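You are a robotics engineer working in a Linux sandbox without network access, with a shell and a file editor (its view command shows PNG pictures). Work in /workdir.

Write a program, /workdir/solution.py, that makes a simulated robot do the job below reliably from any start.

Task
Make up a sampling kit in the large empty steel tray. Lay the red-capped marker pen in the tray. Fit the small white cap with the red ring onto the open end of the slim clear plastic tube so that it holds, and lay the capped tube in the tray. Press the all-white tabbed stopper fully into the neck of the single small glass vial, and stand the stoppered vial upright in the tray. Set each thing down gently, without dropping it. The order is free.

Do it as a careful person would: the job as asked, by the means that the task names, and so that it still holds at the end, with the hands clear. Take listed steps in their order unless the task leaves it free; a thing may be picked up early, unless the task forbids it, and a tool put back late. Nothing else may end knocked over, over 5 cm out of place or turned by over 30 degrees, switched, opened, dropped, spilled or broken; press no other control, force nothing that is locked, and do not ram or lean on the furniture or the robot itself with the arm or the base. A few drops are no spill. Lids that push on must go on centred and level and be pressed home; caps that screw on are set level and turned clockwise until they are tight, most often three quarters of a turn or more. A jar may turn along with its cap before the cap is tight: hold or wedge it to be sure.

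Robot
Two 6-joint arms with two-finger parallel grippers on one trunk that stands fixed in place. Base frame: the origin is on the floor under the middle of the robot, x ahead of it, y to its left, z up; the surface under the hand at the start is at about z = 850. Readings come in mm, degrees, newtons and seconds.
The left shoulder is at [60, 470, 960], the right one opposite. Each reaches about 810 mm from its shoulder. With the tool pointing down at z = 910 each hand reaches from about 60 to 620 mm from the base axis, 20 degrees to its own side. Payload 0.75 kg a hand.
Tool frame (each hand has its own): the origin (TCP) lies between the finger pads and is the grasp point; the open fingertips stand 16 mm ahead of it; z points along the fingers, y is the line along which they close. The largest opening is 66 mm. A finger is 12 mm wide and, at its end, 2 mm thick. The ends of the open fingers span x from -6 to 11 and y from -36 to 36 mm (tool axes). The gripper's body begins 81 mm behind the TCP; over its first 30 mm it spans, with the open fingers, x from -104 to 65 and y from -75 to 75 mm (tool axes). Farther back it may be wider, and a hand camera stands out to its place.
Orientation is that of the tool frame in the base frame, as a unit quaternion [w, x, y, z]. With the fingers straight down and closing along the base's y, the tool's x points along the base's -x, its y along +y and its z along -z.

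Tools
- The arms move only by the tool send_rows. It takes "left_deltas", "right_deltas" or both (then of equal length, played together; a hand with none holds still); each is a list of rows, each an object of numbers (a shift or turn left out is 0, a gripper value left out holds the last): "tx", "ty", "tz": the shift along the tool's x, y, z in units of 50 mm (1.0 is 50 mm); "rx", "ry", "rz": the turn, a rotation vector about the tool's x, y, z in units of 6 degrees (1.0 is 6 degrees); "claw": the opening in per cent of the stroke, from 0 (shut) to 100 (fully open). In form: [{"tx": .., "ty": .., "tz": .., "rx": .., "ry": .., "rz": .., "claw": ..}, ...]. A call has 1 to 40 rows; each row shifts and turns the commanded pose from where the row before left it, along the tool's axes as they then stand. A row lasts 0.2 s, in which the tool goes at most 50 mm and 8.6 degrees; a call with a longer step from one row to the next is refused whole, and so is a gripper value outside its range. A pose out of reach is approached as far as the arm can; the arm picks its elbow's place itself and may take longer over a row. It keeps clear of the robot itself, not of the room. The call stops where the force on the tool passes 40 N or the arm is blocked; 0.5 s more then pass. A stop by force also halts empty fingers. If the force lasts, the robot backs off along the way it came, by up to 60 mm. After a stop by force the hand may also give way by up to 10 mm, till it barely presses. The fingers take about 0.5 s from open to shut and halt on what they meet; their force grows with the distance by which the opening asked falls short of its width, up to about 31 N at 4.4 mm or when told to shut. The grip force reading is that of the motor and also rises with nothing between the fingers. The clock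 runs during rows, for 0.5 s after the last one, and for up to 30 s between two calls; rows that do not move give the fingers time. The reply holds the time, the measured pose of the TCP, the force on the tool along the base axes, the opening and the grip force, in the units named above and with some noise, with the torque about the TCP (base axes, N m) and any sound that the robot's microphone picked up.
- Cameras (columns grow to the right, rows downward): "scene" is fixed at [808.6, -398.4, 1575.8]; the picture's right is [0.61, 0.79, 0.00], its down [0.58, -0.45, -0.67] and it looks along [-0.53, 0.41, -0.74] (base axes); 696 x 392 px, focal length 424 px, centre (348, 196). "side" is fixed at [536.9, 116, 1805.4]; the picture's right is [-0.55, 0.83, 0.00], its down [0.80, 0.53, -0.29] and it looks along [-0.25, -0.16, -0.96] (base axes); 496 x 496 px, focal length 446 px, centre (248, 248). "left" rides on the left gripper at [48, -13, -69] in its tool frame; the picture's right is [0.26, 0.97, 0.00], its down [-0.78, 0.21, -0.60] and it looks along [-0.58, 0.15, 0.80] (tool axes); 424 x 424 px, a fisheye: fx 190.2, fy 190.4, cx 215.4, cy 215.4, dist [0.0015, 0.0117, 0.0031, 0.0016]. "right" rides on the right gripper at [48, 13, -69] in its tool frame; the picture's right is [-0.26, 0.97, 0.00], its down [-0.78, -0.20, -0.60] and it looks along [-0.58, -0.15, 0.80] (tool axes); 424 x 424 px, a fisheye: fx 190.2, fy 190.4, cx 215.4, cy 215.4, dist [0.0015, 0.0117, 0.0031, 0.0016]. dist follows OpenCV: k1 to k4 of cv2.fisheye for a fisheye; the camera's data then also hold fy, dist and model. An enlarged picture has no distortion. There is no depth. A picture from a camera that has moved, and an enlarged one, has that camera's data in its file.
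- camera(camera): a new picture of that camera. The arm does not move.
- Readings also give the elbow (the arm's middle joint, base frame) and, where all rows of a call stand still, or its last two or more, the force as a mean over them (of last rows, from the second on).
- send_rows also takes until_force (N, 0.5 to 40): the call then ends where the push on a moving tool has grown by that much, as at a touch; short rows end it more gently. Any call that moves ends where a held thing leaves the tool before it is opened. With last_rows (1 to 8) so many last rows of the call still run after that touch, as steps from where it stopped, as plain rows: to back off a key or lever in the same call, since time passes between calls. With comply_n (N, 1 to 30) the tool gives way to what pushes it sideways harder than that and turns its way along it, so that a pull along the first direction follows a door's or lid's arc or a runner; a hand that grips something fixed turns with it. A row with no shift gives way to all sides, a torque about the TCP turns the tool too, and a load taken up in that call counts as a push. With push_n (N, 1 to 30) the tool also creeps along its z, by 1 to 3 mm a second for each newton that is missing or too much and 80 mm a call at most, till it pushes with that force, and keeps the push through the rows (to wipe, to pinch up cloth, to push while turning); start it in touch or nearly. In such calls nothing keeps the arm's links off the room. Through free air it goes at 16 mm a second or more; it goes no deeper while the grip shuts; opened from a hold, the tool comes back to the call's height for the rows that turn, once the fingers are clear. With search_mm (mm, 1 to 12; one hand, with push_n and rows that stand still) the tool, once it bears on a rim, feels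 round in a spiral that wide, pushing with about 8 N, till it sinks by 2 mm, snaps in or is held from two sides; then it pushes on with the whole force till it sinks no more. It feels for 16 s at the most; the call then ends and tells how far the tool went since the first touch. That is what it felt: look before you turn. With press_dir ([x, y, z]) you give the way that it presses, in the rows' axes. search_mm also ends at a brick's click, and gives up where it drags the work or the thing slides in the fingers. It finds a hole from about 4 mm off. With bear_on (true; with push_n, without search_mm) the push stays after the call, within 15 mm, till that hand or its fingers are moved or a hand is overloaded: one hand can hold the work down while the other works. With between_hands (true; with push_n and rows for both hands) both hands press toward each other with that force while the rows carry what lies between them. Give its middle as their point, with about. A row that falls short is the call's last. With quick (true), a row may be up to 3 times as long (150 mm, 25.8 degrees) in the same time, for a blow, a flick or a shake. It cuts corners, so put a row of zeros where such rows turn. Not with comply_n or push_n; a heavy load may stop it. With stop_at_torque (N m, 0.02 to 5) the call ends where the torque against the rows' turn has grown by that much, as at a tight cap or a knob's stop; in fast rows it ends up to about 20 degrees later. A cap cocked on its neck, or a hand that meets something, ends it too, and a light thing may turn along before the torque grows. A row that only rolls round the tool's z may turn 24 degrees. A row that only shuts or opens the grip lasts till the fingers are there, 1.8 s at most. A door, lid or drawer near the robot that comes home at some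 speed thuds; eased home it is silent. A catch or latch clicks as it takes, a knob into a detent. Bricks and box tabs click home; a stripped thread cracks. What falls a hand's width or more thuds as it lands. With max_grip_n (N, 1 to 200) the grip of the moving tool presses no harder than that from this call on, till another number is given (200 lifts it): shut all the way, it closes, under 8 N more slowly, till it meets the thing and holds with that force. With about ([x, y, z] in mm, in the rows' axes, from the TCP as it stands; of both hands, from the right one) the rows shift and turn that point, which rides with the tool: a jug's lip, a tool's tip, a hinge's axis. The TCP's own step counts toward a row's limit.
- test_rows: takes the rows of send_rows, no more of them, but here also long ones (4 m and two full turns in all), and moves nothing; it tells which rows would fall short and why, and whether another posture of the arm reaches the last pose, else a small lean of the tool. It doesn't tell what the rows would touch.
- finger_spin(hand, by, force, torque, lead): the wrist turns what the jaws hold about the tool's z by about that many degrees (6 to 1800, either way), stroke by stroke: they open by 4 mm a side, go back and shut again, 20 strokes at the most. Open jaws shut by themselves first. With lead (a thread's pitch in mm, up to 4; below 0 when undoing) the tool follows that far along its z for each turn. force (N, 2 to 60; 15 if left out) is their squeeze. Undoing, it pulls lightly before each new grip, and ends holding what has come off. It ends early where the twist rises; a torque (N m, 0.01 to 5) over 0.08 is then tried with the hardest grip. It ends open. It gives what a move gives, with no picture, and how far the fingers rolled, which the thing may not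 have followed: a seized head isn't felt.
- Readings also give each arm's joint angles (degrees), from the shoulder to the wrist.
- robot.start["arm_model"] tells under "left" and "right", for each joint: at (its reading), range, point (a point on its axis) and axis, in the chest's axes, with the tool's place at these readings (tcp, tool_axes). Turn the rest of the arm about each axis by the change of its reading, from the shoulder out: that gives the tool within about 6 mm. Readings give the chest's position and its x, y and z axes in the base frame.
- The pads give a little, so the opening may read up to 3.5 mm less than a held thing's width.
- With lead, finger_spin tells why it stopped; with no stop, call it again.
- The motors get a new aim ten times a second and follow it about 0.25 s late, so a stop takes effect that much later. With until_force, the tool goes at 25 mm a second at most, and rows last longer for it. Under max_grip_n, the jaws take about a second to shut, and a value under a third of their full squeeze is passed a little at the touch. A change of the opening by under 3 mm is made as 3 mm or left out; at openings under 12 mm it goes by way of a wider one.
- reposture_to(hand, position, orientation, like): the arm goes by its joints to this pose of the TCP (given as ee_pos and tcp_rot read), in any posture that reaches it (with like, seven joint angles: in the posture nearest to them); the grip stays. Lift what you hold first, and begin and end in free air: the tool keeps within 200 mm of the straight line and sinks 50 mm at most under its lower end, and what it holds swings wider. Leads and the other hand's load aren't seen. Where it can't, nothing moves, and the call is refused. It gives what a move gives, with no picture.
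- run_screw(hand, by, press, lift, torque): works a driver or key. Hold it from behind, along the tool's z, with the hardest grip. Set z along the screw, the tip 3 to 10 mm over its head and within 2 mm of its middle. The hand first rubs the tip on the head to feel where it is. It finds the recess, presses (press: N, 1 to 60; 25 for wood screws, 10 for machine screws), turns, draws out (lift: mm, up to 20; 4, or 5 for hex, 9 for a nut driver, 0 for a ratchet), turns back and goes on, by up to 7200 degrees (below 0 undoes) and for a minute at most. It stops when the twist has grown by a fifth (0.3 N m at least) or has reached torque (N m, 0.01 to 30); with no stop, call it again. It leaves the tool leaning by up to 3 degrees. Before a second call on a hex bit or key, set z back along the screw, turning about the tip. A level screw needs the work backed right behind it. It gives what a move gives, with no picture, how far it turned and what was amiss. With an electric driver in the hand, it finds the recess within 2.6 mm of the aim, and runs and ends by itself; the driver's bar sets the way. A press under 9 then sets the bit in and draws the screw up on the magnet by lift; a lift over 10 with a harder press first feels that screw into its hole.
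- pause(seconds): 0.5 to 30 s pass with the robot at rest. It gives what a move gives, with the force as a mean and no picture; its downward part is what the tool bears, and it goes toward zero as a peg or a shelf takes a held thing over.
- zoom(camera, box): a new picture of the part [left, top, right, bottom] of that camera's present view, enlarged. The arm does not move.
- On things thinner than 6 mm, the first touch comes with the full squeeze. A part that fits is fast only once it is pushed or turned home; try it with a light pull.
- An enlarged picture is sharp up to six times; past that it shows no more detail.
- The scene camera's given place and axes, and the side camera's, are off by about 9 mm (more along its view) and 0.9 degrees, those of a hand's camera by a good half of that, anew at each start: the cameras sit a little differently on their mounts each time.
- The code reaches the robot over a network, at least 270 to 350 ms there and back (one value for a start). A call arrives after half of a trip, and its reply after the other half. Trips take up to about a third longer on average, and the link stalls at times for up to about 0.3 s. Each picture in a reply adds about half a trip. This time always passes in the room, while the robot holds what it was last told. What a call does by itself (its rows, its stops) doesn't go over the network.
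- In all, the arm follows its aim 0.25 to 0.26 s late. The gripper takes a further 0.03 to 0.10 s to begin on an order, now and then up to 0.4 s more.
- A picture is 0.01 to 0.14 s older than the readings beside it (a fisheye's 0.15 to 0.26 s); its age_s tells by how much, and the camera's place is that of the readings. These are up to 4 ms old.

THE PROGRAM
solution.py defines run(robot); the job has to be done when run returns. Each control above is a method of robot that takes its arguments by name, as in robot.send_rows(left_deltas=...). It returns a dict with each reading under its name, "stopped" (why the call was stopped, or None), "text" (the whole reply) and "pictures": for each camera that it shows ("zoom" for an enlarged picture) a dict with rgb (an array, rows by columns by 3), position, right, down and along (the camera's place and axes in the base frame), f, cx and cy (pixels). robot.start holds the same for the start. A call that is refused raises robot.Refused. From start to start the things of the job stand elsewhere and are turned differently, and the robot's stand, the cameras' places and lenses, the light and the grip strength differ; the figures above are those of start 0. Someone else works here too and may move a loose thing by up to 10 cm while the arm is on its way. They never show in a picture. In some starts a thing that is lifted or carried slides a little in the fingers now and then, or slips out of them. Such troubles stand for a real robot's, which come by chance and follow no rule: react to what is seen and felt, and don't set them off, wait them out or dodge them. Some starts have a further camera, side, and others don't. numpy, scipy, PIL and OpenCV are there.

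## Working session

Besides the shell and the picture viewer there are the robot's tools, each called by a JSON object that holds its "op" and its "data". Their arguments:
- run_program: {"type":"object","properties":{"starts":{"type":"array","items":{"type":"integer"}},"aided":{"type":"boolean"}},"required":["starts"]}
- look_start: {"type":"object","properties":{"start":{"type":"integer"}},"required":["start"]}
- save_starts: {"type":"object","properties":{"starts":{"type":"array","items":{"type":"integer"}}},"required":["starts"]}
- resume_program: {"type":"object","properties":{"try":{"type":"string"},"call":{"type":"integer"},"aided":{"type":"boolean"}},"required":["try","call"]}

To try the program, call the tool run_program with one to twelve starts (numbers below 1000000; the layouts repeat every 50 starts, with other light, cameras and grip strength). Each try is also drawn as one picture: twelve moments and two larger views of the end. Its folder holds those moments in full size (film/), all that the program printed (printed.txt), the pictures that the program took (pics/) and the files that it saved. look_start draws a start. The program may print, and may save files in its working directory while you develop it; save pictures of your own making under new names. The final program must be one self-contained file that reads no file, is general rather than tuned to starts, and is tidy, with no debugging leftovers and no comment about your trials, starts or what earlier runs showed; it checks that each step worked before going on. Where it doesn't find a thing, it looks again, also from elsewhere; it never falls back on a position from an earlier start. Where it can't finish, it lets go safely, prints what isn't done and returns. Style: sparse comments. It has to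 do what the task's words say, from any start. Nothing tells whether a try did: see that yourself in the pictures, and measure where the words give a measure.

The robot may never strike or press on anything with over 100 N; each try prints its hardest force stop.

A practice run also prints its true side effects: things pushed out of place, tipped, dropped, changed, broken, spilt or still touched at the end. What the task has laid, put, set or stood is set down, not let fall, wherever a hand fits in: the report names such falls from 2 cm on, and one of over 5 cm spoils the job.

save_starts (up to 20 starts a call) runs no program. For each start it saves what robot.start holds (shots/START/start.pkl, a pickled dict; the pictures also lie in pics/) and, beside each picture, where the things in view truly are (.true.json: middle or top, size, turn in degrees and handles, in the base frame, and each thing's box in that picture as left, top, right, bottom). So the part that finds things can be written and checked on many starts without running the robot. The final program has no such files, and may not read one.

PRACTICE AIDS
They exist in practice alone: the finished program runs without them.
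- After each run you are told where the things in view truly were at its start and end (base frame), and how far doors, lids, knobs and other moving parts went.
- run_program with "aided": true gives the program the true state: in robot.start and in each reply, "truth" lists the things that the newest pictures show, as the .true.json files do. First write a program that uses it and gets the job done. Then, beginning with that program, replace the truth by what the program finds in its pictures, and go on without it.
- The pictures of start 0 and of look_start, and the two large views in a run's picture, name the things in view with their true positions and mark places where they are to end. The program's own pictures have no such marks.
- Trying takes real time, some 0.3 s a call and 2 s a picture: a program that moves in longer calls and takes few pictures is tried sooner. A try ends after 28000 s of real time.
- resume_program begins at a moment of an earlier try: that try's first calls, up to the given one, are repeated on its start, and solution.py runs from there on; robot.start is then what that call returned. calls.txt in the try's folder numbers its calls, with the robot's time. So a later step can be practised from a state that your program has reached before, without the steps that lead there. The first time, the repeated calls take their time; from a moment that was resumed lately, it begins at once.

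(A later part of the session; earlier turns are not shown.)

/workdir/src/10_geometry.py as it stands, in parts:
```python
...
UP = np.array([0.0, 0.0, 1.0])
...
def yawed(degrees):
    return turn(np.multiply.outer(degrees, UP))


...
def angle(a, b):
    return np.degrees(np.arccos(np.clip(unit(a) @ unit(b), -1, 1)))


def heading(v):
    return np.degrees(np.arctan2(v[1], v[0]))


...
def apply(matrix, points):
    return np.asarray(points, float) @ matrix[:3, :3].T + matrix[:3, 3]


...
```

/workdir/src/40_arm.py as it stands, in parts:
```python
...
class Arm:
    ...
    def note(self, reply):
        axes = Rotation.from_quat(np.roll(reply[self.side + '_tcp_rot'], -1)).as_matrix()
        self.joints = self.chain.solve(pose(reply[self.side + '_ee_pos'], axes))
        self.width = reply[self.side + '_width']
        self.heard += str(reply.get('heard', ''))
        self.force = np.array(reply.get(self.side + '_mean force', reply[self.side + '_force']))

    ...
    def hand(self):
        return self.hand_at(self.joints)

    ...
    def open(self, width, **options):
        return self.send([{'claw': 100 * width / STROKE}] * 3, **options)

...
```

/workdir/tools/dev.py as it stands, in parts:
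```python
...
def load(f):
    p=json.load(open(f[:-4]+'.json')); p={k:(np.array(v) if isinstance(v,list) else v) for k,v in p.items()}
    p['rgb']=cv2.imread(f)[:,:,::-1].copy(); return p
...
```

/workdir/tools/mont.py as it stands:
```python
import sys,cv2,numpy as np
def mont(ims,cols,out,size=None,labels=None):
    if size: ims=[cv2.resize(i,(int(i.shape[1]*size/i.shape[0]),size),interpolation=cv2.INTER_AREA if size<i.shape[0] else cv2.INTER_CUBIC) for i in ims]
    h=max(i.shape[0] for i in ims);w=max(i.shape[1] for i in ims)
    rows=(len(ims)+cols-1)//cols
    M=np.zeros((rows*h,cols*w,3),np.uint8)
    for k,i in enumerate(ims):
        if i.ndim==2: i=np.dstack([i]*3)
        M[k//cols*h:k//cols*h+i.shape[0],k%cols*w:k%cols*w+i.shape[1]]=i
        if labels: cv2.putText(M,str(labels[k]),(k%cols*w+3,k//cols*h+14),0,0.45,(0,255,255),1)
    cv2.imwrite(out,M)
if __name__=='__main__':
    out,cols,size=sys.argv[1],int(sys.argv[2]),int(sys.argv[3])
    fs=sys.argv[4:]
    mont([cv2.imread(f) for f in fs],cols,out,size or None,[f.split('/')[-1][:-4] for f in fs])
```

View /workdir/v/a.png

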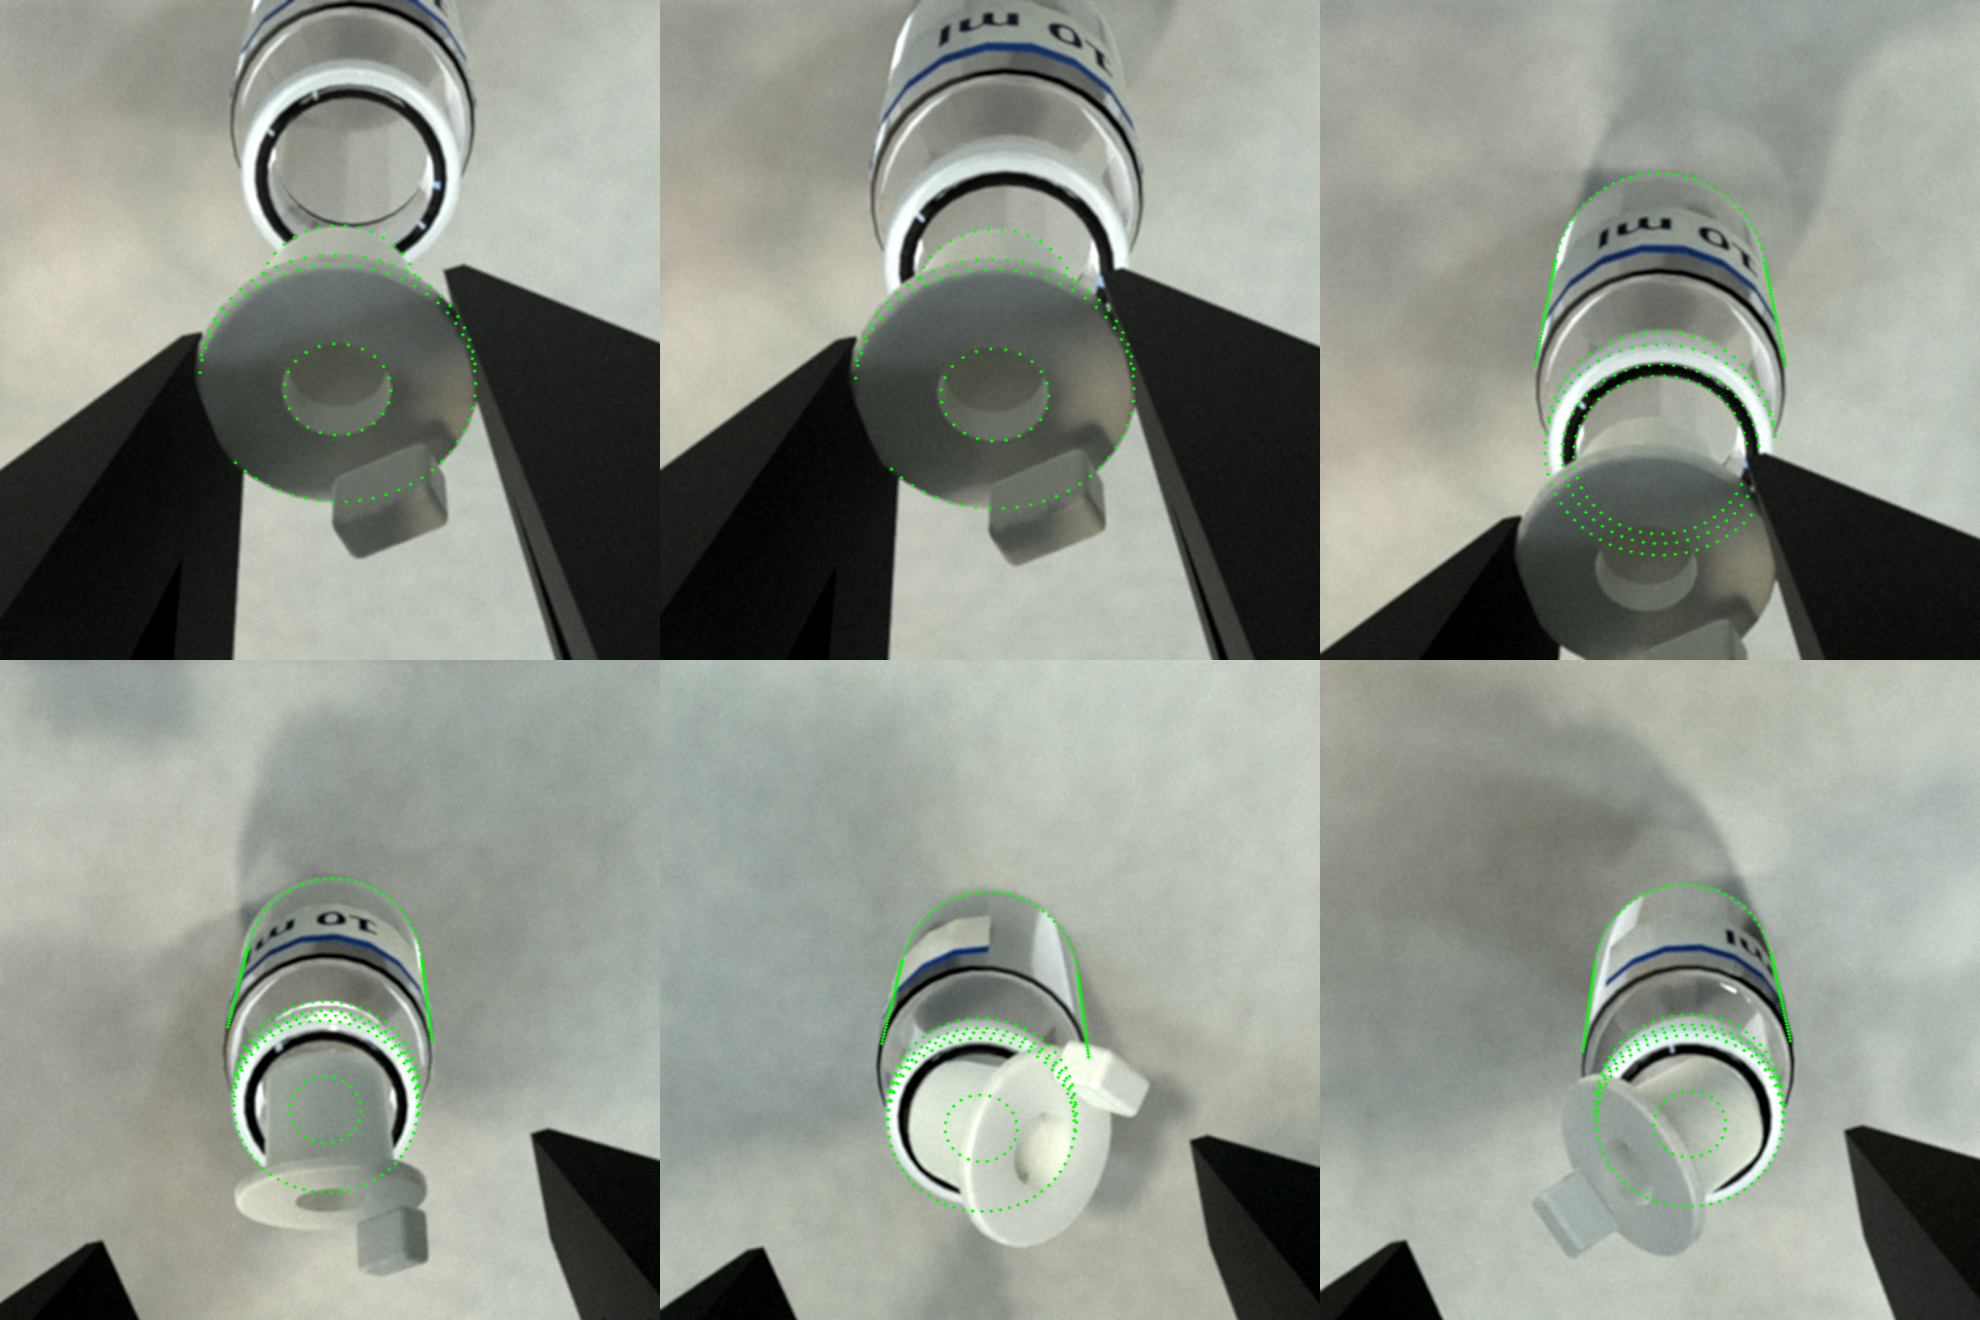

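```bash
cd /workdir/tools; cat > t19.py <<'E'
from dev import *
import re
M={'mouth':-52,'cap':14,'stopper':10,'vial':22.4}
rows={'cap':[],'stopper':[]}
for run in sorted(glob.glob('../runs/0[23][0-9]_start*')):
    if int(run.split('/')[-1][:3])<29 or not os.path.exists(run+'/extra.pkl'): continue
    X=pickle.load(open(run+'/extra.pkl','rb'))
    for i,e in enumerate(X):
        if e['kind']=='look' and e['args'][0]==4 and e['name'] in('mouth','vial') and X[i-1]['kind']=='held':
            h=X[i-1]; S=[]
            for s in X[i+1:]:
                if s['kind']!='sink' or (S and s['push']==0 and S[-1]['push']>5) or (S and S[-1]['miss'][2]>-0.3): break
                S.append(s)
            held=e['held']; eh=apply(e['hand']@held,[0,0,M[h['name']]])-h['truth']['centre']; eo=apply(e['place'],[0,0,M[e['name']]])-e['truth']['centre']
            p=[x for x in X[:i] if x['kind']=='look' and x['name']==e['name']][-1]
            ep=apply(p['place'],[0,0,M[e['name']]])-p['truth']['centre']
            Y=yawed(heading(e['hand'][:3,0]))
            rows[h['name']].append((run[8:],e['side'][0],eh@Y,eo@Y,ep@Y,(eh-eo)@Y,-S[-1]['miss'][2],S[-1]['push'],h['score'],e['score'],angle(e['hand'][:3,2],-UP),held[:3,3]))
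for n,R in rows.items():
    print(n)
    for r in R: print(r[0],r[1],'part',r[2].round(1),'host',r[3].round(1),'first',r[4].round(1),'rel',r[5].round(1),'left %.1f push %.0f  %.2f %.2f tilt %.0f'%r[6:11],r[11].round(1))
    for k in (2,3,4,5): print(np.mean([r[k] for r in R],0),np.std([r[k] for r in R],0))
E
python3 t19.py
```

```text
cap
029_start0 r part [ 6.5 -2.8 -0.3] host [ 5.8 -3.1  0.3] first [ 6.1 -3.2 -0.4] rel [ 0.7  0.3 -0.6] left -0.3 push 1  0.61 0.48 tilt 1 [-1.8  0.1 13.6]
029_start2 r part [-1.5  6.3 -0.2] host [-1.8  5.4 -0.9] first [-2.1  5.5 -0.5] rel [0.3 0.9 0.7] left 3.4 push 6  0.70 0.54 tilt 1 [ 0.1 -0.1 16.1]
030_start5 r part [ 3.6 -5.3 -1.9] host [ 4.  -5.1 -1.2] first [ 3.7 -5.  -1.1] rel [-0.4 -0.2 -0.7] left 0.0 push 0  0.69 0.70 tilt 2 [ 0.8 -0.1 16.6]
030_start6 r part [1.3 3.8 0.6] host [0.3 3.6 0. ] first [1.2 2.4 0.4] rel [1.  0.2 0.5] left 4.7 push 7  0.71 0.56 tilt 12 [ 2.9  0.3 14.2]
030_start6 r part [1.6 3.5 0.8] host [ 0.7  3.4 -0. ] first [0.8 3.1 1. ] rel [0.9 0.1 0.8] left 4.7 push 6  0.70 0.54 tilt 12 [ 2.9  0.3 14.2]
030_start6 r part [1.2 3.7 0.2] host [0.7 3.3 0. ] first [ 0.7  3.4 -0.1] rel [0.5 0.4 0.2] left 4.7 push 6  0.71 0.55 tilt 12 [ 2.9  0.3 14.2]
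030_start6 r part [1.5 3.  0.4] host [0.6 3.1 0.4] first [0.8 3.2 0.6] rel [ 0.9 -0.  -0. ] left -0.4 push 0  0.71 0.56 tilt 12 [ 2.9  0.3 14.2]
030_start7 r part [-8.5 -2.  -2.9] host [-7.9 -1.7 -1.2] first [-7.9 -1.9 -0.1] rel [-0.6 -0.3 -1.7] left 0.0 push 1  0.60 0.67 tilt 2 [-0.5 -0.  16.7]
030_start8 r part [-1.1 -1.4 -1. ] host [-0.8 -0.6 -1.4] first [-0.7 -0.3 -1.5] rel [-0.4 -0.7  0.4] left 0.3 push 0  0.65 0.79 tilt 0 [-0.6 -0.2 15.4]
031_start11 r part [-0.6  2.8 -1.8] host [ 0.8  1.8 -2.2] first [-0.3  2.  -2.5] rel [-1.4  1.   0.4] left -0.0 push 0  0.67 0.56 tilt 1 [ 0.7  0.  16.5]
031_start12 r part [-0.9  0.9 -1. ] host [ 0.   1.1 -1.4] first [ 0.1  0.7 -0.1] rel [-1.  -0.2  0.3] left 0.3 push 0  0.70 0.79 tilt 0 [ 0.3 -0.2 16.4]
031_start13 r part [-2.2  2.7 -0.2] host [-1.4  2.8 -0.7] first [-1.   2.8 -0.8] rel [-0.8 -0.1  0.6] left 0.1 push 3  0.61 0.54 tilt 2 [ 0.2 -0.1 14.8]
031_start14 r part [-5.8 -3.6 -3. ] host [-5.5 -3.3 -4.1] first [-5.4 -3.6 -3.4] rel [-0.3 -0.4  1. ] left -0.1 push 0  0.67 0.42 tilt 2 [ 0.3  0.2 15.5]
031_start9 r part [ 0.7 -1.5 -1. ] host [ 1.2 -1.6 -0.3] first [ 1.5 -1.9 -1.3] rel [-0.5  0.1 -0.6] left 0.0 push 1  0.57 0.72 tilt 1 [-1.3 -0.1 16.1]
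033_start10 r part [-1.2  0.7  0.2] host [-0.7  0.6  0.1] first [-1.2  1.2 -1.3] rel [-0.5  0.1  0.1] left -1.1 push 0  0.67 0.65 tilt 2 [ 0.9 -0.2 16.1]
033_start15 r part [-1.3  0.4  0.1] host [-0.8 -0.6  0.4] first [-0.7 -0.3  1. ] rel [-0.5  1.  -0.3] left 5.8 push 6  0.69 0.63 tilt 1 [ 1.2  0.2 16.2]
033_start16 r part [-2.7 -0.3 -2.1] host [-2.7 -0.6 -2. ] first [-2.9 -0.6 -1.5] rel [ 0.1  0.3 -0. ] left 3.0 push 7  0.59 0.69 tilt 2 [ 0.8 -0.3 16.8]
033_start17 r part [-0.8  0.9 -0.9] host [-1.6  0.6 -0.3] first [-1.8  0.6 -1.2] rel [ 0.9  0.3 -0.6] left 0.2 push 4  0.71 0.67 tilt 2 [ 0.9  0.  17.6]
033_start18 r part [ 4.1 -4.9 -0.7] host [ 3.1 -5.1  0.3] first [ 2.8 -5.4 -0.6] rel [ 1.   0.2 -1. ] left 0.2 push 0  0.65 0.56 tilt 2 [ 0.6 -0.4 16.8]
033_start19 r part [ 5.2 -7.6 -3.1] host [ 6.  -6.3 -2. ] first [ 6.  -6.1 -1.9] rel [-0.8 -1.3 -1.1] left -0.3 push 0  0.68 0.64 tilt 2 [ 2.8 -0.2 18.7]
033_start20 r part [-2.9  6.2 -2.3] host [-2.8  6.4 -2.1] first [-3.   6.1 -2.3] rel [-0.1 -0.2 -0.2] left 4.5 push 7  0.71 0.75 tilt 1 [-2.9 -0.1 16.9]
033_start20 r part [-3.   6.  -2.7] host [-3.1  6.4 -2.4] first [-2.1  5.9 -2.4] rel [ 0.2 -0.4 -0.3] left 4.8 push 7  0.70 0.73 tilt 1 [-2.9 -0.1 16.9]
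033_start20 r part [-3.1  6.9 -2.4] host [-2.8  6.7 -1.7] first [-2.1  5.9 -2.2] rel [-0.3  0.2 -0.7] left 4.2 push 7  0.70 0.72 tilt 1 [-2.8 -0.1 16.8]
033_start20 r part [-2.6  5.9 -2.7] host [-2.8  6.6 -2.7] first [-2.   6.1 -2.1] rel [ 0.2 -0.8  0. ] left 4.1 push 6  0.70 0.73 tilt 1 [-2.8 -0.1 16.8]
033_start20 r part [-3.3  6.1 -2. ] host [-2.7  6.4 -2.8] first [-2.1  5.9 -1.6] rel [-0.6 -0.3  0.9] left 4.1 push 8  0.70 0.70 tilt 2 [-2.7 -0.1 16.8]
033_start20 r part [-3.5  5.9 -2.5] host [-1.9  5.8 -1.9] first [-2.1  5.8 -1.8] rel [-1.6  0.  -0.6] left 4.6 push 6  0.71 0.72 tilt 2 [-2.5 -0.1 16.6]
033_start20 r part [-4.  6. -2.] host [-2.8  6.3 -2.5] first [-2.   6.  -2.1] rel [-1.2 -0.3  0.5] left 0.2 push 1  0.70 0.74 tilt 1 [-2.5 -0.1 16.6]
[-0.86  1.56 -1.27] [3.26 4.06 1.22]
[-0.7   1.56 -1.2 ] [3.03 3.97 1.19]
[-0.59  1.42 -1.11] [2.96 3.85 1.11]
[-0.16 -0.   -0.07] [0.75 0.5  0.66]
stopper
029_start0 r part [ 6.   6.3 -2.7] host [8.  6.1 0. ] first [ 7.4  6.4 -3.2] rel [-2.   0.2 -2.7] left 0.1 push 0  0.33 0.75 tilt 1 [-0.9 -0.1 11.5]
029_start2 r part [-7.9  2.1 -1.5] host [-6.6  1.5 -0.7] first [-6.4  1.6 -0.6] rel [-1.2  0.6 -0.8] left -0.1 push 0  0.52 0.70 tilt 10 [ 1.1 -0.5 10.9]
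030_start5 r part [ 2.9 -4.1 -1.7] host [ 3.3 -4.2  0.4] first [ 2.5 -3.8 -1.8] rel [-0.4  0.1 -2.1] left -0.5 push 0  0.69 0.79 tilt 1 [-1.2 -0.1 10.2]
030_start6 r part [-3.   3.  -2.2] host [-1.1  2.3 -0.7] first [-1.9  2.9 -1.6] rel [-1.9  0.7 -1.5] left 0.1 push 3  0.67 0.69 tilt 24 [ 5.4 -0.8 11.3]
030_start7 r part [-11.7  -3.9  -2.9] host [-9.9 -4.7  1.5] first [-11.2  -4.5  -1.7] rel [-1.8  0.8 -4.4] left -1.1 push 0  0.64 0.78 tilt 1 [-0.1 -0.5 10.9]
030_start8 r part [-2.8  0.4 -2. ] host [-1.8  0.2  0.3] first [-2.8  0.3 -2.3] rel [-1.   0.3 -2.3] left 2.5 push 6  0.64 0.73 tilt 1 [-1.5 -0.7 11. ]
031_start11 r part [-1.9  2.1 -1.1] host [-0.7  2.6  0. ] first [-1.1  2.7 -1.4] rel [-1.2 -0.6 -1.1] left -1.3 push 0  0.66 0.75 tilt 2 [-1.7 -0.5 11.4]
031_start12 r part [-0.8  0.8 -2.6] host [ 0.1  0.6 -1. ] first [-0.2  0.7 -1.2] rel [-0.9  0.2 -1.6] left -0.6 push 0  0.70 0.75 tilt 2 [-1.7 -0.3 11.4]
031_start13 r part [-1.3  2.5 -1.5] host [-0.8  2.3 -1.4] first [-0.9  2.3 -1.6] rel [-0.5  0.2 -0.1] left -0.2 push 0  0.61 0.75 tilt 2 [-0.8 -0.1 10.3]
031_start14 r part [ 2.5 -3.8 -2.9] host [ 2.8 -3.9 -0.3] first [ 2.6 -3.7 -2. ] rel [-0.2  0.1 -2.5] left 3.9 push 5  0.67 0.78 tilt 1 [-0.2 -0.1 10.4]
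031_start9 r part [-0.2 -1.7 -3.3] host [ 0.5 -2.  -2.6] first [ 0.2 -2.3 -2.7] rel [-0.7  0.3 -0.7] left 0.1 push 0  0.65 0.71 tilt 12 [ 3.  -0.8 10.1]
033_start10 r part [-0.4  1.  -0.8] host [-0.1  0.8  0.5] first [-0.3  1.3 -1. ] rel [-0.3  0.2 -1.2] left 0.2 push 1  0.68 0.80 tilt 1 [ 0.4 -0.5 10.9]
033_start15 r part [-2.7 -0.   0.1] host [-1.  -0.5  1.2] first [-1.5 -0.2  0.3] rel [-1.7  0.5 -1. ] left 3.5 push 6  0.59 0.79 tilt 2 [-1.  -0.4 11.7]
033_start15 r part [-2.1 -0.6 -1.2] host [-1.7 -0.3  0.7] first [-2.   0.  -0.2] rel [-0.4 -0.3 -1.9] left 4.4 push 7  0.60 0.78 tilt 1 [-0.9 -0.3 11.7]
033_start15 r part [-1.6  0.4 -0.7] host [-1.   0.4  0.9] first [-1.5  0.2  0.2] rel [-0.5  0.  -1.7] left -1.7 push 0  0.61 0.78 tilt 1 [-0.9 -0.3 11.7]
033_start16 r part [-1.6 -1.1 -3.6] host [-0.  -1.8 -0.3] first [-0.7 -1.5 -2.3] rel [-1.5  0.7 -3.3] left 2.8 push 7  0.59 0.65 tilt 1 [-0.7 -0.7 11.1]
033_start17 r part [-1.5  1.3 -2. ] host [-0.7  0.3  1.4] first [-0.9  0.5 -0.5] rel [-0.8  1.  -3.4] left -0.3 push 0  0.67 0.74 tilt 1 [ 0.7 -0.2  9.4]
033_start18 r part [ 2.5 -5.9 -0.9] host [ 3.4 -6.1  1.6] first [ 3.  -6.  -0.7] rel [-0.9  0.1 -2.5] left 0.2 push 0  0.66 0.75 tilt 3 [-0.8 -0.8 10.9]
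033_start19 r part [ 5.8 -6.2 -2.9] host [ 5.8 -6.1 -1.6] first [ 5.7 -6.3 -1.7] rel [-0.1 -0.1 -1.2] left -0.1 push 1  0.64 0.79 tilt 2 [-0.5 -0.6 11.5]
033_start20 r part [-8.3 -3.4 -2. ] host [-7.7 -3.2 -1.9] first [-6.8 -3.2 -0.7] rel [-0.6 -0.2 -0.2] left -1.0 push 0  0.67 0.72 tilt 12 [ 1.  -0.9 12. ]
[-1.4  -0.54 -1.9 ] [4.24 3.15 0.95]
[-0.46 -0.78 -0.1 ] [4.1  3.11 1.16]
[-0.83 -0.62 -1.34] [4.08 3.17 0.92]
[-0.94  0.24 -1.81] [0.58 0.39 1.08]
```

```bash
cd /workdir/tools; cat > t20.py <<'E'
from dev import *
for run in sys.argv[1:]:
    run='../runs/'+run
    X=pickle.load(open(run+'/extra.pkl','rb')); L=pickle.load(open(run+'/log.pkl','rb'))
    for i,e in enumerate(X):
        if e['kind']=='look' and e['args'][0]==4 and e['name']=='mouth':
            S=[]
            for s in X[i+1:]:
                if s['kind']!='sink' or (S and s['push']==0 and S[-1]['push']>5) or (S and S[-1]['miss'][2]>-0.3): break
                S.append(s)
            print(run,e['call'],'cap tilt',angle((e['hand']@e['held'])[:3,2],UP).round(1),'mouth axis',e['place'][:3,2],'hand x',e['hand'][:3,0])
            print(np.array([[*s['miss'],s['push']] for s in S]).T.round(1))
            o=[]
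            for s in (S[0],S[-3],S[-1]):
                T={t['name']:t for t in L[s['call']][2].get('truth') or [] if 'centre' in t}
                o.append([(t['centre'],t['tilt']) for n,t in T.items() if 'ringed' in n or 'reservoir' in n])
            print(*o,sep='\n')
E
python3 t20.py 033_start20 033_start15 | cut -c1-170
```

```text
../runs/033_start20 241 cap tilt 1.2 mouth axis [-0.01 -0.02  1.  ] hand x [ 0.48 -0.88 -0.01]
[[ -0.6  -0.2  -0.6   0.5   0.4   0.1  -0.1   0.6   0.2  -0.1   0.    0.1   0.2  -0.1  -0.2  -0.2  -0.2]
 [  1.1  -0.9  -0.6   0.2   0.1   0.3   0.4  -0.2  -0.2   0.1  -0.7  -0.4   0.1   0.   -0.1   0.   -0.2]
 [-14.3 -14.1 -13.9 -13.9 -13.8 -13.6 -12.2 -10.3  -8.6  -7.2  -6.7  -5.4  -4.9  -4.7  -4.6  -4.5  -4.5]
 [  0.    0.    0.    0.    0.    0.    0.    0.    0.    0.    0.    0.    0.9   2.1   3.4   5.2   7.3]]
[([293.0, -102.0, 903.0], 1), ([293.0, -104.0, 977.0], 2)]
[([293.0, -101.0, 902.0], 1), ([294.0, -104.0, 968.0], 1)]
[([293.0, -101.0, 902.0], 1), ([294.0, -104.0, 967.0], 1)]
../runs/033_start20 265 cap tilt 1.1 mouth axis [-0.01 -0.02  1.  ] hand x [ 0.48 -0.88 -0.01]
[[  1.1   2.2   2.2   1.9   0.5   0.5   1.    0.2  -0.2   0.3   0.3  -0.   -0.5  -0.3   0.   -0.1  -0.5  -0.5  -0.5  -0.3   0. ]
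 [  0.5  -1.3  -1.2  -0.9  -1.5  -0.2   0.3   0.9   0.3   0.5   0.5   0.6  -0.4   0.5  -0.3  -0.5  -0.9  -0.9  -1.   -0.5  -0.3]
 [-14.2 -14.3 -14.7 -15.3 -15.4 -13.8 -13.6 -13.4 -12.7 -12.7 -11.2  -9.4  -9.2  -7.3  -6.7  -6.2  -5.5  -5.1  -5.   -4.9  -4.8]
 [  0.    0.    0.    0.    0.    0.    0.    0.    0.    1.1   0.    0.    1.4   0.    0.8   0.4   1.6   2.1   3.2   4.3   6.5]]
[([293.0, -102.0, 903.0], 1), ([292.0, -104.0, 977.0], 2)]
[([293.0, -101.0, 902.0], 1), ([295.0, -104.0, 968.0], 0)]
[([293.0, -101.0, 902.0], 1), ([294.0, -105.0, 967.0], 0)]
../runs/033_start20 294 cap tilt 1.1 mouth axis [-0.01 -0.01  1.  ] hand x [ 0.48 -0.88 -0.02]
[[ -0.3   0.9   1.5   0.    0.2  -0.2   0.4   0.3   0.5  -0.3   0.2   0.1   0.2  -0.   -0.   -0.   -0.1  -0.2  -0.2]
 [  0.7  -1.6  -0.7  -0.4  -0.8  -0.8   0.6   0.8   0.4  -0.3   0.4   0.2   0.3   0.    0.1   0.2   0.1  -0.   -0. ]
 [-12.8 -13.1 -13.1 -13.2 -13.3 -13.2 -11.3  -9.9  -9.7  -8.7  -6.5  -6.   -5.5  -4.5  -4.4  -4.3  -4.3  -4.2  -4.2]
 [  0.    0.    0.    0.    0.    0.    0.    0.    0.    0.    0.    0.1   1.8   0.    1.7   3.4   4.1   5.4   7. ]]
[([293.0, -102.0, 903.0], 1), ([293.0, -103.0, 976.0], 2)]
[([293.0, -101.0, 902.0], 1), ([294.0, -103.0, 967.0], 0)]
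[([293.0, -101.0, 902.0], 1), ([294.0, -103.0, 967.0], 0)]
../runs/033_start20 321 cap tilt 1.2 mouth axis [-0.01 -0.01  1.  ] hand x [ 0.48 -0.88 -0.02]
[[  0.8   2.1   1.4   0.3   0.4  -0.3   0.3   0.4   0.1  -0.2  -0.2  -0.2  -0.4  -0.4  -0.4  -0.3  -0.2  -0.3  -0.2  -0.2]
 [  1.2  -0.5  -0.5   0.1  -0.1   0.2   0.3  -0.3  -0.1  -0.2   0.1   0.8   0.9   0.6   0.3   0.1   0.3   0.2  -0.    0. ]
 [-14.5 -14.2 -14.4 -14.4 -14.4 -13.9 -13.  -12.2 -11.1  -9.1  -8.4  -6.8  -6.5  -5.7  -5.3  -5.   -4.2  -4.1  -4.1  -4.1]
 [  0.    0.    0.    0.    0.    0.    0.    0.    0.    0.    0.    0.    1.1   0.    1.    1.6   3.3   4.8   5.5   6.4]]
[([293.0, -102.0, 904.0], 1), ([293.0, -104.0, 978.0], 2)]
[([293.0, -101.0, 902.0], 1), ([295.0, -104.0, 968.0], 1)]
[([293.0, -101.0, 902.0], 1), ([295.0, -104.0, 968.0], 0)]
../runs/033_start20 348 cap tilt 1.0 mouth axis [-0.01 -0.01  1.  ] hand x [ 0.48 -0.88 -0.02]
[[ -0.1   0.8   0.1   0.1   0.3   0.6   1.2   0.3   0.7  -0.7  -0.1  -0.    0.4   0.1  -0.   -0.1  -0.5  -0.6  -0.5  -0.6  -0.3   0.1]
 [  0.2  -2.1  -1.4  -1.   -0.7   0.1   1.3   1.3   1.   -0.1   0.1   0.3   0.7   0.7   0.4  -0.5  -0.8  -0.9  -0.9  -1.   -0.6  -0.1]
 [-13.4 -13.9 -15.1 -14.7 -14.2 -12.8 -11.  -10.8  -9.6  -8.4  -6.5  -6.   -5.8  -5.6  -4.5  -4.5  -4.4  -4.3  -4.2  -4.2  -4.2  -4.1]
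 [  0.    0.    0.    0.    0.    0.    0.    0.    0.    0.    0.    0.    0.6   1.6   0.    0.    0.4   1.5   2.7   4.6   5.6   8.3]]
[([293.0, -102.0, 904.0], 1), ([292.0, -104.0, 977.0], 2)]
[([293.0, -101.0, 902.0], 1), ([294.0, -104.0, 967.0], 0)]
[([293.0, -101.0, 902.0], 2), ([293.0, -105.0, 967.0], 0)]
../runs/033_start20 377 cap tilt 1.2 mouth axis [-0.01 -0.01  1.  ] hand x [ 0.48 -0.88 -0.03]
[[  1.    2.8   1.3   1.8   1.4   1.3  -0.3  -0.   -0.5  -1.   -0.6   0.2   0.4   0.7  -0.1  -0.4  -0.3   0.    0.4   0.6   0.5]
 [ -1.   -2.1  -1.5  -2.1  -0.7  -0.7  -0.1  -0.4   0.3  -1.   -0.4   0.3   0.6   0.8  -1.   -1.   -0.6  -0.2   0.2   0.3   0.2]
 [-14.9 -14.3 -14.4 -14.6 -13.7 -13.7 -13.9 -13.8 -13.7 -12.1 -11.8  -9.9  -8.   -7.4  -6.7  -6.4  -6.   -5.3  -4.7  -4.7  -4.6]
 [  0.    0.    0.    0.    0.    0.    0.    0.    0.    0.    0.    0.    0.    0.    0.    0.    0.7   2.2   3.9   5.1   6.5]]
[([293.0, -101.0, 903.0], 1), ([293.0, -104.0, 978.0], 2)]
[([293.0, -101.0, 902.0], 1), ([294.0, -106.0, 968.0], 0)]
[([293.0, -101.0, 902.0], 1), ([294.0, -106.0, 967.0], 0)]
../runs/033_start20 405 cap tilt 0.7 mouth axis [-0.01 -0.01  1.  ] hand x [ 0.48 -0.88 -0.02]
[[ -1.7  -1.1  -0.3  -0.1   0.2   0.5   1.2   0.9   1.    0.3  -0.   -0.2  -0.2  -0.6   0.3  -0.6  -0.7  -0.8  -0.6  -0.7]
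 [  1.1  -0.8  -0.8  -0.9  -0.9   0.5  -0.1   0.4  -0.3  -0.1  -0.2  -0.2  -0.1  -0.3   0.2   0.   -0.3  -0.4  -0.1  -0.1]
 [-13.  -13.2 -13.1 -13.  -12.8 -12.2 -12.2 -12.2 -11.9 -11.3  -9.6  -9.   -5.8  -5.4  -2.2  -1.   -0.8  -0.7  -0.4  -0.2]
 [  0.    0.    0.    0.    0.    0.    0.    0.    0.    0.    0.    1.3   0.    1.7   0.    0.    0.6   1.2   1.    0.5]]
[([293.0, -102.0, 904.0], 1), ([294.0, -102.0, 976.0], 1)]
[([294.0, -101.0, 904.0], 1), ([294.0, -102.0, 964.0], 0)]
[([294.0, -101.0, 903.0], 1), ([294.0, -102.0, 964.0], 1)]
../runs/033_start15 203 cap tilt 0.6 mouth axis [ 0.01 -0.01  1.  ] hand x [ 0.36 -0.93 -0.02]
[[ -0.1  -1.   -0.5  -0.2   0.   -0.1   0.4   0.1  -0.5   0.1   0.1   0.1   0.3   0.4]
 [ -0.1   0.5   0.1   0.3   0.2   0.1  -0.3   0.    0.4  -0.2  -0.4  -0.2  -0.1  -0.1]
 [-12.2 -12.4 -12.5 -12.6 -12.6 -12.5 -10.8 -10.2  -8.5  -7.4  -7.1  -6.6  -6.3  -5.8]
 [  0.    0.    0.    0.    0.    0.    0.    0.1   0.    0.    1.2   2.9   4.    5.5]]
[([302.0, -90.0, 904.0], 1), ([302.0, -91.0, 976.0], 1)]
[([302.0, -90.0, 904.0], 1), ([301.0, -90.0, 970.0], 1)]
[([302.0, -90.0, 904.0], 1), ([300.0, -90.0, 969.0], 1)]
```

```bash
cd /workdir/tools; cat > t21.py <<'E'
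from dev import *
M={'mouth':-52,'cap':14,'stopper':10,'vial':22.4}
FULL={'cap':'red-ringed cap','stopper':'white tabbed stopper'}
class R: pass
out=[]
for run in sorted(glob.glob('../runs/0[23][0-9]_start*')):
    if int(run.split('/')[-1][:3])<29 or not os.path.exists(run+'/state_1.pkl'): continue
    X=pickle.load(open(run+'/extra.pkl','rb')); L=pickle.load(open(run+'/log.pkl','rb')); st=pickle.load(open(run+'/state_1.pkl','rb'))
    r=R(); r.start=st['start']
    for i,e in enumerate(X):
        if e['kind']=='look' and e['args'][0]==4 and e['name'] in('mouth','vial') and X[i-1]['kind']=='held':
            h=X[i-1]; S=[]
            for s in X[i+1:]:
                if s['kind']!='sink' or (S and s['push']==0 and S[-1]['push']>5) or (S and S[-1]['miss'][2]>-0.3): break
                S.append(s)
            arm=Arm(r,e['side'],[]); arm.errors=st['arms'][e['side']=='right']['errors']
            D=[]
            for s in S:
                d=L[s['call']][2]; T={t['name']:t for t in d.get('truth') or [] if 'centre' in t}
                if FULL[h['name']] not in T or e['side']+'_ee_pos' not in d: continue
                arm.note(d); D.append([*(T[FULL[h['name']]]['centre']-apply(arm.hand@e['held'],[0,0,M[h['name']]])),s['miss'][2],s['push']])
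            D=np.array(D); 
            first=h['truth']['centre']-apply(e['hand']@e['held'],[0,0,M[h['name']]])
            a=D[D[:,3]<D[0,3]+1.5,:3].mean(0); m=(D[:,3]>-9)&(D[:,4]<2)
            if not m.any(): continue
            b=D[m,:3].mean(0)
            Y=yawed(heading(e['hand'][:3,0])); Q=yawed(arm.joints[0])
            out.append(np.r_[(a-first)@Q,(b-a)@Q,(b-a)@Y]); print(run[8:],h['name'][:3],arm.joints.round(),out[-1].round(1))
print(np.mean(out,0),np.std(out,0))
E
python3 t21.py; grep -A12 "meeting" ../runs/033_start15/diag.txt | cut -c1-150 | head -20
```

```text
029_start0 cap [ 61.  30.  68.   8.  81. -31.] [-0.2 -0.8 -0.1 -0.3 -0.3 -0.1  0.4  0.  -0.1]
029_start0 sto [21. 29. 81.  8. 69.  2.] [ 0.7  0.6  0.9  0.1 -0.4  0.1 -0.1  0.4  0.1]
029_start2 cap [ 63.  35.  59.   0.  88. -37.] [ 1.3 -0.8  0.4  0.1  0.2  0.1 -0.2 -0.1  0.1]
029_start2 sto [33. 39. 67.  1. 65. -5.] [ 0.6 -0.8  0.2  0.   0.5 -0.1 -0.  -0.5 -0.1]
030_start5 cap [61. 34. 62.  2. 83. 18.] [ 0.1  0.3 -0.  -0.3  0.3  0.4  0.3 -0.2  0.4]
030_start5 sto [32. 35. 74.  2. 72. -0.] [-0.3  0.5  0.4 -0.  -0.   0.2  0.   0.   0.2]
030_start6 cap [ 58.  26.  74.   8.  71. -29.] [ 0.5 -1.4  0.1 -0.2 -0.3 -0.4  0.3  0.2 -0.4]
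030_start6 cap [ 58.  26.  74.   7.  71. -28.] [-0.2 -1.5 -0.1  0.  -0.2  0.   0.1  0.2  0. ]
030_start6 cap [ 58.  26.  74.   8.  70. -29.] [ 0.3 -1.3 -0.5 -0.2 -0.5  0.3  0.5  0.3  0.3]
030_start6 cap [ 58.  27.  74.   8.  70. -29.] [-0.1 -1.2 -0.1  0.1  0.1 -0.2 -0.1 -0.1 -0.2]
030_start6 sto [43. 20. 99.  7. 39. -6.] [ 0.3 -0.3 -0.2 -0.   0.1 -0.   0.  -0.1 -0. ]
030_start7 cap [60. 35. 61. -2. 86. 16.] [ 0.1  0.4 -0.3 -0.   0.1  0.1  0.  -0.1  0.1]
030_start7 sto [28. 28. 84. -1. 72.  5.] [ 0.1 -0.  -0.2 -0.2 -0.1  0.1  0.2  0.1  0.1]
030_start8 cap [54. 34. 62.  4. 87. 46.] [ 0.1 -0.3  0.   0.3 -0.   0.5 -0.3 -0.2  0.5]
030_start8 sto [42. 28. 84.  5. 71. -2.] [-0.5 -0.4  0.4  0.1  0.2  0.  -0.1 -0.2  0. ]
031_start11 cap [ 62.  36.  60.  -2.  86. -36.] [-0.5  1.8  0.8 -0.1  0.2  0.5 -0.  -0.2  0.5]
031_start11 sto [35. 36. 72. -2. 75. -1.] [-0.2  1.4  0.6 -0.1  0.1  0.1  0.1 -0.1  0.1]
031_start12 cap [56. 36. 60.  0. 86. 42.] [-0.2 -0.5  0.1 -0.3 -0.2  0.4  0.1  0.3  0.4]
031_start12 sto [ 33.  18. 100.  -1.  66.  -4.] [-0.1 -0.3 -0.1  0.1 -0.1  0.2 -0.   0.1  0.2]
031_start13 cap [58. 34. 63.  1. 84. 19.] [ 1.  -1.   0.4 -0.1  0.2  0.1  0.2 -0.1  0.1]
031_start13 sto [33. 28. 85.  0. 71. -4.] [ 1.  -0.1 -0.1 -0.3  0.1 -0.1  0.3 -0.1 -0.1]
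031_start14 cap [ 60.  29.  71.  -0.  79. -62.] [-1.9 -0.4 -0.4  0.1  0.4  0.1 -0.4 -0.1  0.1]
031_start14 sto [36. 41. 63. -0. 76. 11.] [-0.8 -0.4 -0.9 -0.2  0.2  0.3  0.2 -0.2  0.3]
031_start9 cap [49. 32. 66.  1. 84. 23.] [-0.1  0.4  0.6  0.2 -0.1 -0.3 -0.2  0.  -0.3]
031_start9 sto [58. 45. 57.  3. 67. -0.] [-0.3 -0.3 -0.2  0.  -0.1  0.2 -0.   0.1  0.2]
033_start10 cap [59. 33. 63.  2. 84. 13.] [ 1.3  0.   0.6  0.2  0.1  0.2 -0.2 -0.1  0.2]
033_start10 sto [58. 25. 89.  3. 69. -5.] [ 0.2  0.5  0.3  0.4  0.2  0.  -0.4 -0.1  0. ]
033_start15 cap [ 58.  31.  66.   0.  83. -54.] [ 0.3  1.7 -0.2 -0.1 -0.2  0.2  0.3  0.1  0.2]
033_start15 sto [51. 26. 87.  1. 69.  1.] [ 0.8  0.7  1.2 -0.3 -0.1 -0.   0.3  0.1 -0. ]
033_start15 sto [51. 25. 87.  0. 68.  2.] [ 0.4  1.1 -0.1 -0.2  0.2  0.2  0.2 -0.2  0.2]
033_start15 sto [51. 26. 87.  0. 67.  2.] [-0.5  0.4  0.2  0.3 -0.1  0.2 -0.3  0.1  0.2]
033_start16 cap [ 57.  26.  74.   0.  79. -53.] [ 1.3  0.6  0.2  0.  -0.  -0.1  0.   0.  -0.1]
033_start16 sto [ 30.  42.  62.   0.  77. -28.] [ 0.6  0.4 -0.3  0.1  0.   0.3 -0.1  0.   0.3]
033_start17 cap [57. 33. 63.  2. 84. 19.] [ 0.3 -0.5  0.2  0.1 -0.2  0.2 -0.1  0.1  0.2]
033_start17 sto [40. 22. 93.  2. 67. -5.] [ 1.  -0.  -0.4  0.1 -0.  -0.  -0.1  0.  -0. ]
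033_start18 cap [57. 35. 61. -2. 82. 19.] [-0.2 -0.4 -0.3 -0.2  0.   0.3  0.2  0.1  0.3]
033_start18 sto [ 48.   7. 112.  -0.  61.   2.] [ 0.1  0.5  0.2  0.3 -0.3  0.2 -0.3  0.3  0.2]
033_start19 cap [57. 33. 63. -3. 80. 19.] [ 0.3  0.8  0.2 -0.1 -0.1  0.2  0.1  0.1  0.2]
033_start19 sto [34. 23. 92. -1. 65. -4.] [-0.2  0.   0.3 -0.1 -0.1 -0.1  0.1  0.1 -0.1]
033_start20 cap [ 58.  28.  71.  -4.  82. -60.] [-0.9 -2.   0.5 -0.  -0.4 -0.1  0.4  0.2 -0.1]
033_start20 cap [ 58.  28.  71.  -4.  82. -60.] [-0.9 -1.9 -0.2 -0.1 -0.3 -0.1  0.3  0.1 -0.1]
033_start20 cap [ 58.  28.  71.  -3.  82. -60.] [ 0.  -2.5  0.5  0.   0.4 -0.2 -0.3 -0.2 -0.2]
033_start20 cap [ 58.  28.  71.  -3.  82. -61.] [-1.3 -2.4  0.1 -0.3  0.5 -0.2 -0.3 -0.6 -0.2]
033_start20 cap [ 58.  28.  71.  -3.  82. -61.] [-0.7 -1.6  0.6  0.  -0.1  0.2  0.1  0.1  0.2]
033_start20 cap [ 58.  28.  72.  -3.  82. -61.] [-0.8 -1.5  0.   0.2  0.2 -0.2 -0.3  0.  -0.2]
033_start20 cap [ 58.  29.  71.  -3.  83. -60.] [-0.3 -0.9  0.3  0.2 -0.1  0.1 -0.   0.2  0.1]
033_start20 sto [27. 37. 72. -1. 63.  2.] [-0.3 -0.2  0.4  0.2  0.5  0.1 -0.1 -0.5  0.1]
[ 0.03 -0.28  0.13 -0.02  0.01  0.08  0.01 -0.01  0.08] [0.67 0.99 0.4  0.18 0.24 0.2  0.22 0.2  0.2 ]
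#167 t516 meeting left [302.54 -89.84 954.  ] tilt 74 cam down [-48.  53.  66. -86.  64. 118.] [ 58.  30.  69.  -1.  80. -53.]
#171 t530 held l tube w17.2 far0.55 0.55 moved [-0.1  0.   0.1] [-0.2 -0.1  0.2] err [ 1.7  0.8 -0.1] tilt 0.5/1  
#194 t576 sink l 5 left 12.5 n 21 miss [-0.33  0.13] max 0.8 push 6.0 [-6.9  6.9  9.9]
#198 t586 held r cap w16.5 far0.68 0.68 moved [ 0.1 -0.  -0.4] [ 0.7 -0.   0. ] err [0.6 1.1 0.5] tilt 1.0/2  
#199 t586 look r mouth (10) 0.61 moved [-1.4  0.5  1.5] err [-0.5  0.6  1. ] tilt 0.7/1
#202 t593 held r cap w16.5 far0.69 0.69 moved [ 0.1 -0.  -0. ] [ 0.1 -0.1  0. ] err [0.  1.5 0.3] tilt 0.6/1  kept
#203 t593 look r mouth (4) 0.63 moved [-0.4 -0.   0.4] err [-0.9  0.5  0.4] tilt 0.7/1
#218 t624 sink r 6 left 0.0 n 15 miss [0.02 0.69] max 0.7 push 0.0 [-4.3 -6.5 -0.2]
#230 t647 SOUND snap
#245 t675 sink r 22 left -0.9 n 27 miss [0.6  0.75] max 1.2 push 16.3 [-0.5 -2.3 26.4]
#249 t689 STEP ['lay the tube in the tray']
#249 t689 CHECKPOINT 2
#249 t689 plan tube 3.0 left False -> [351.  71. 856.] tilt 15 False
```

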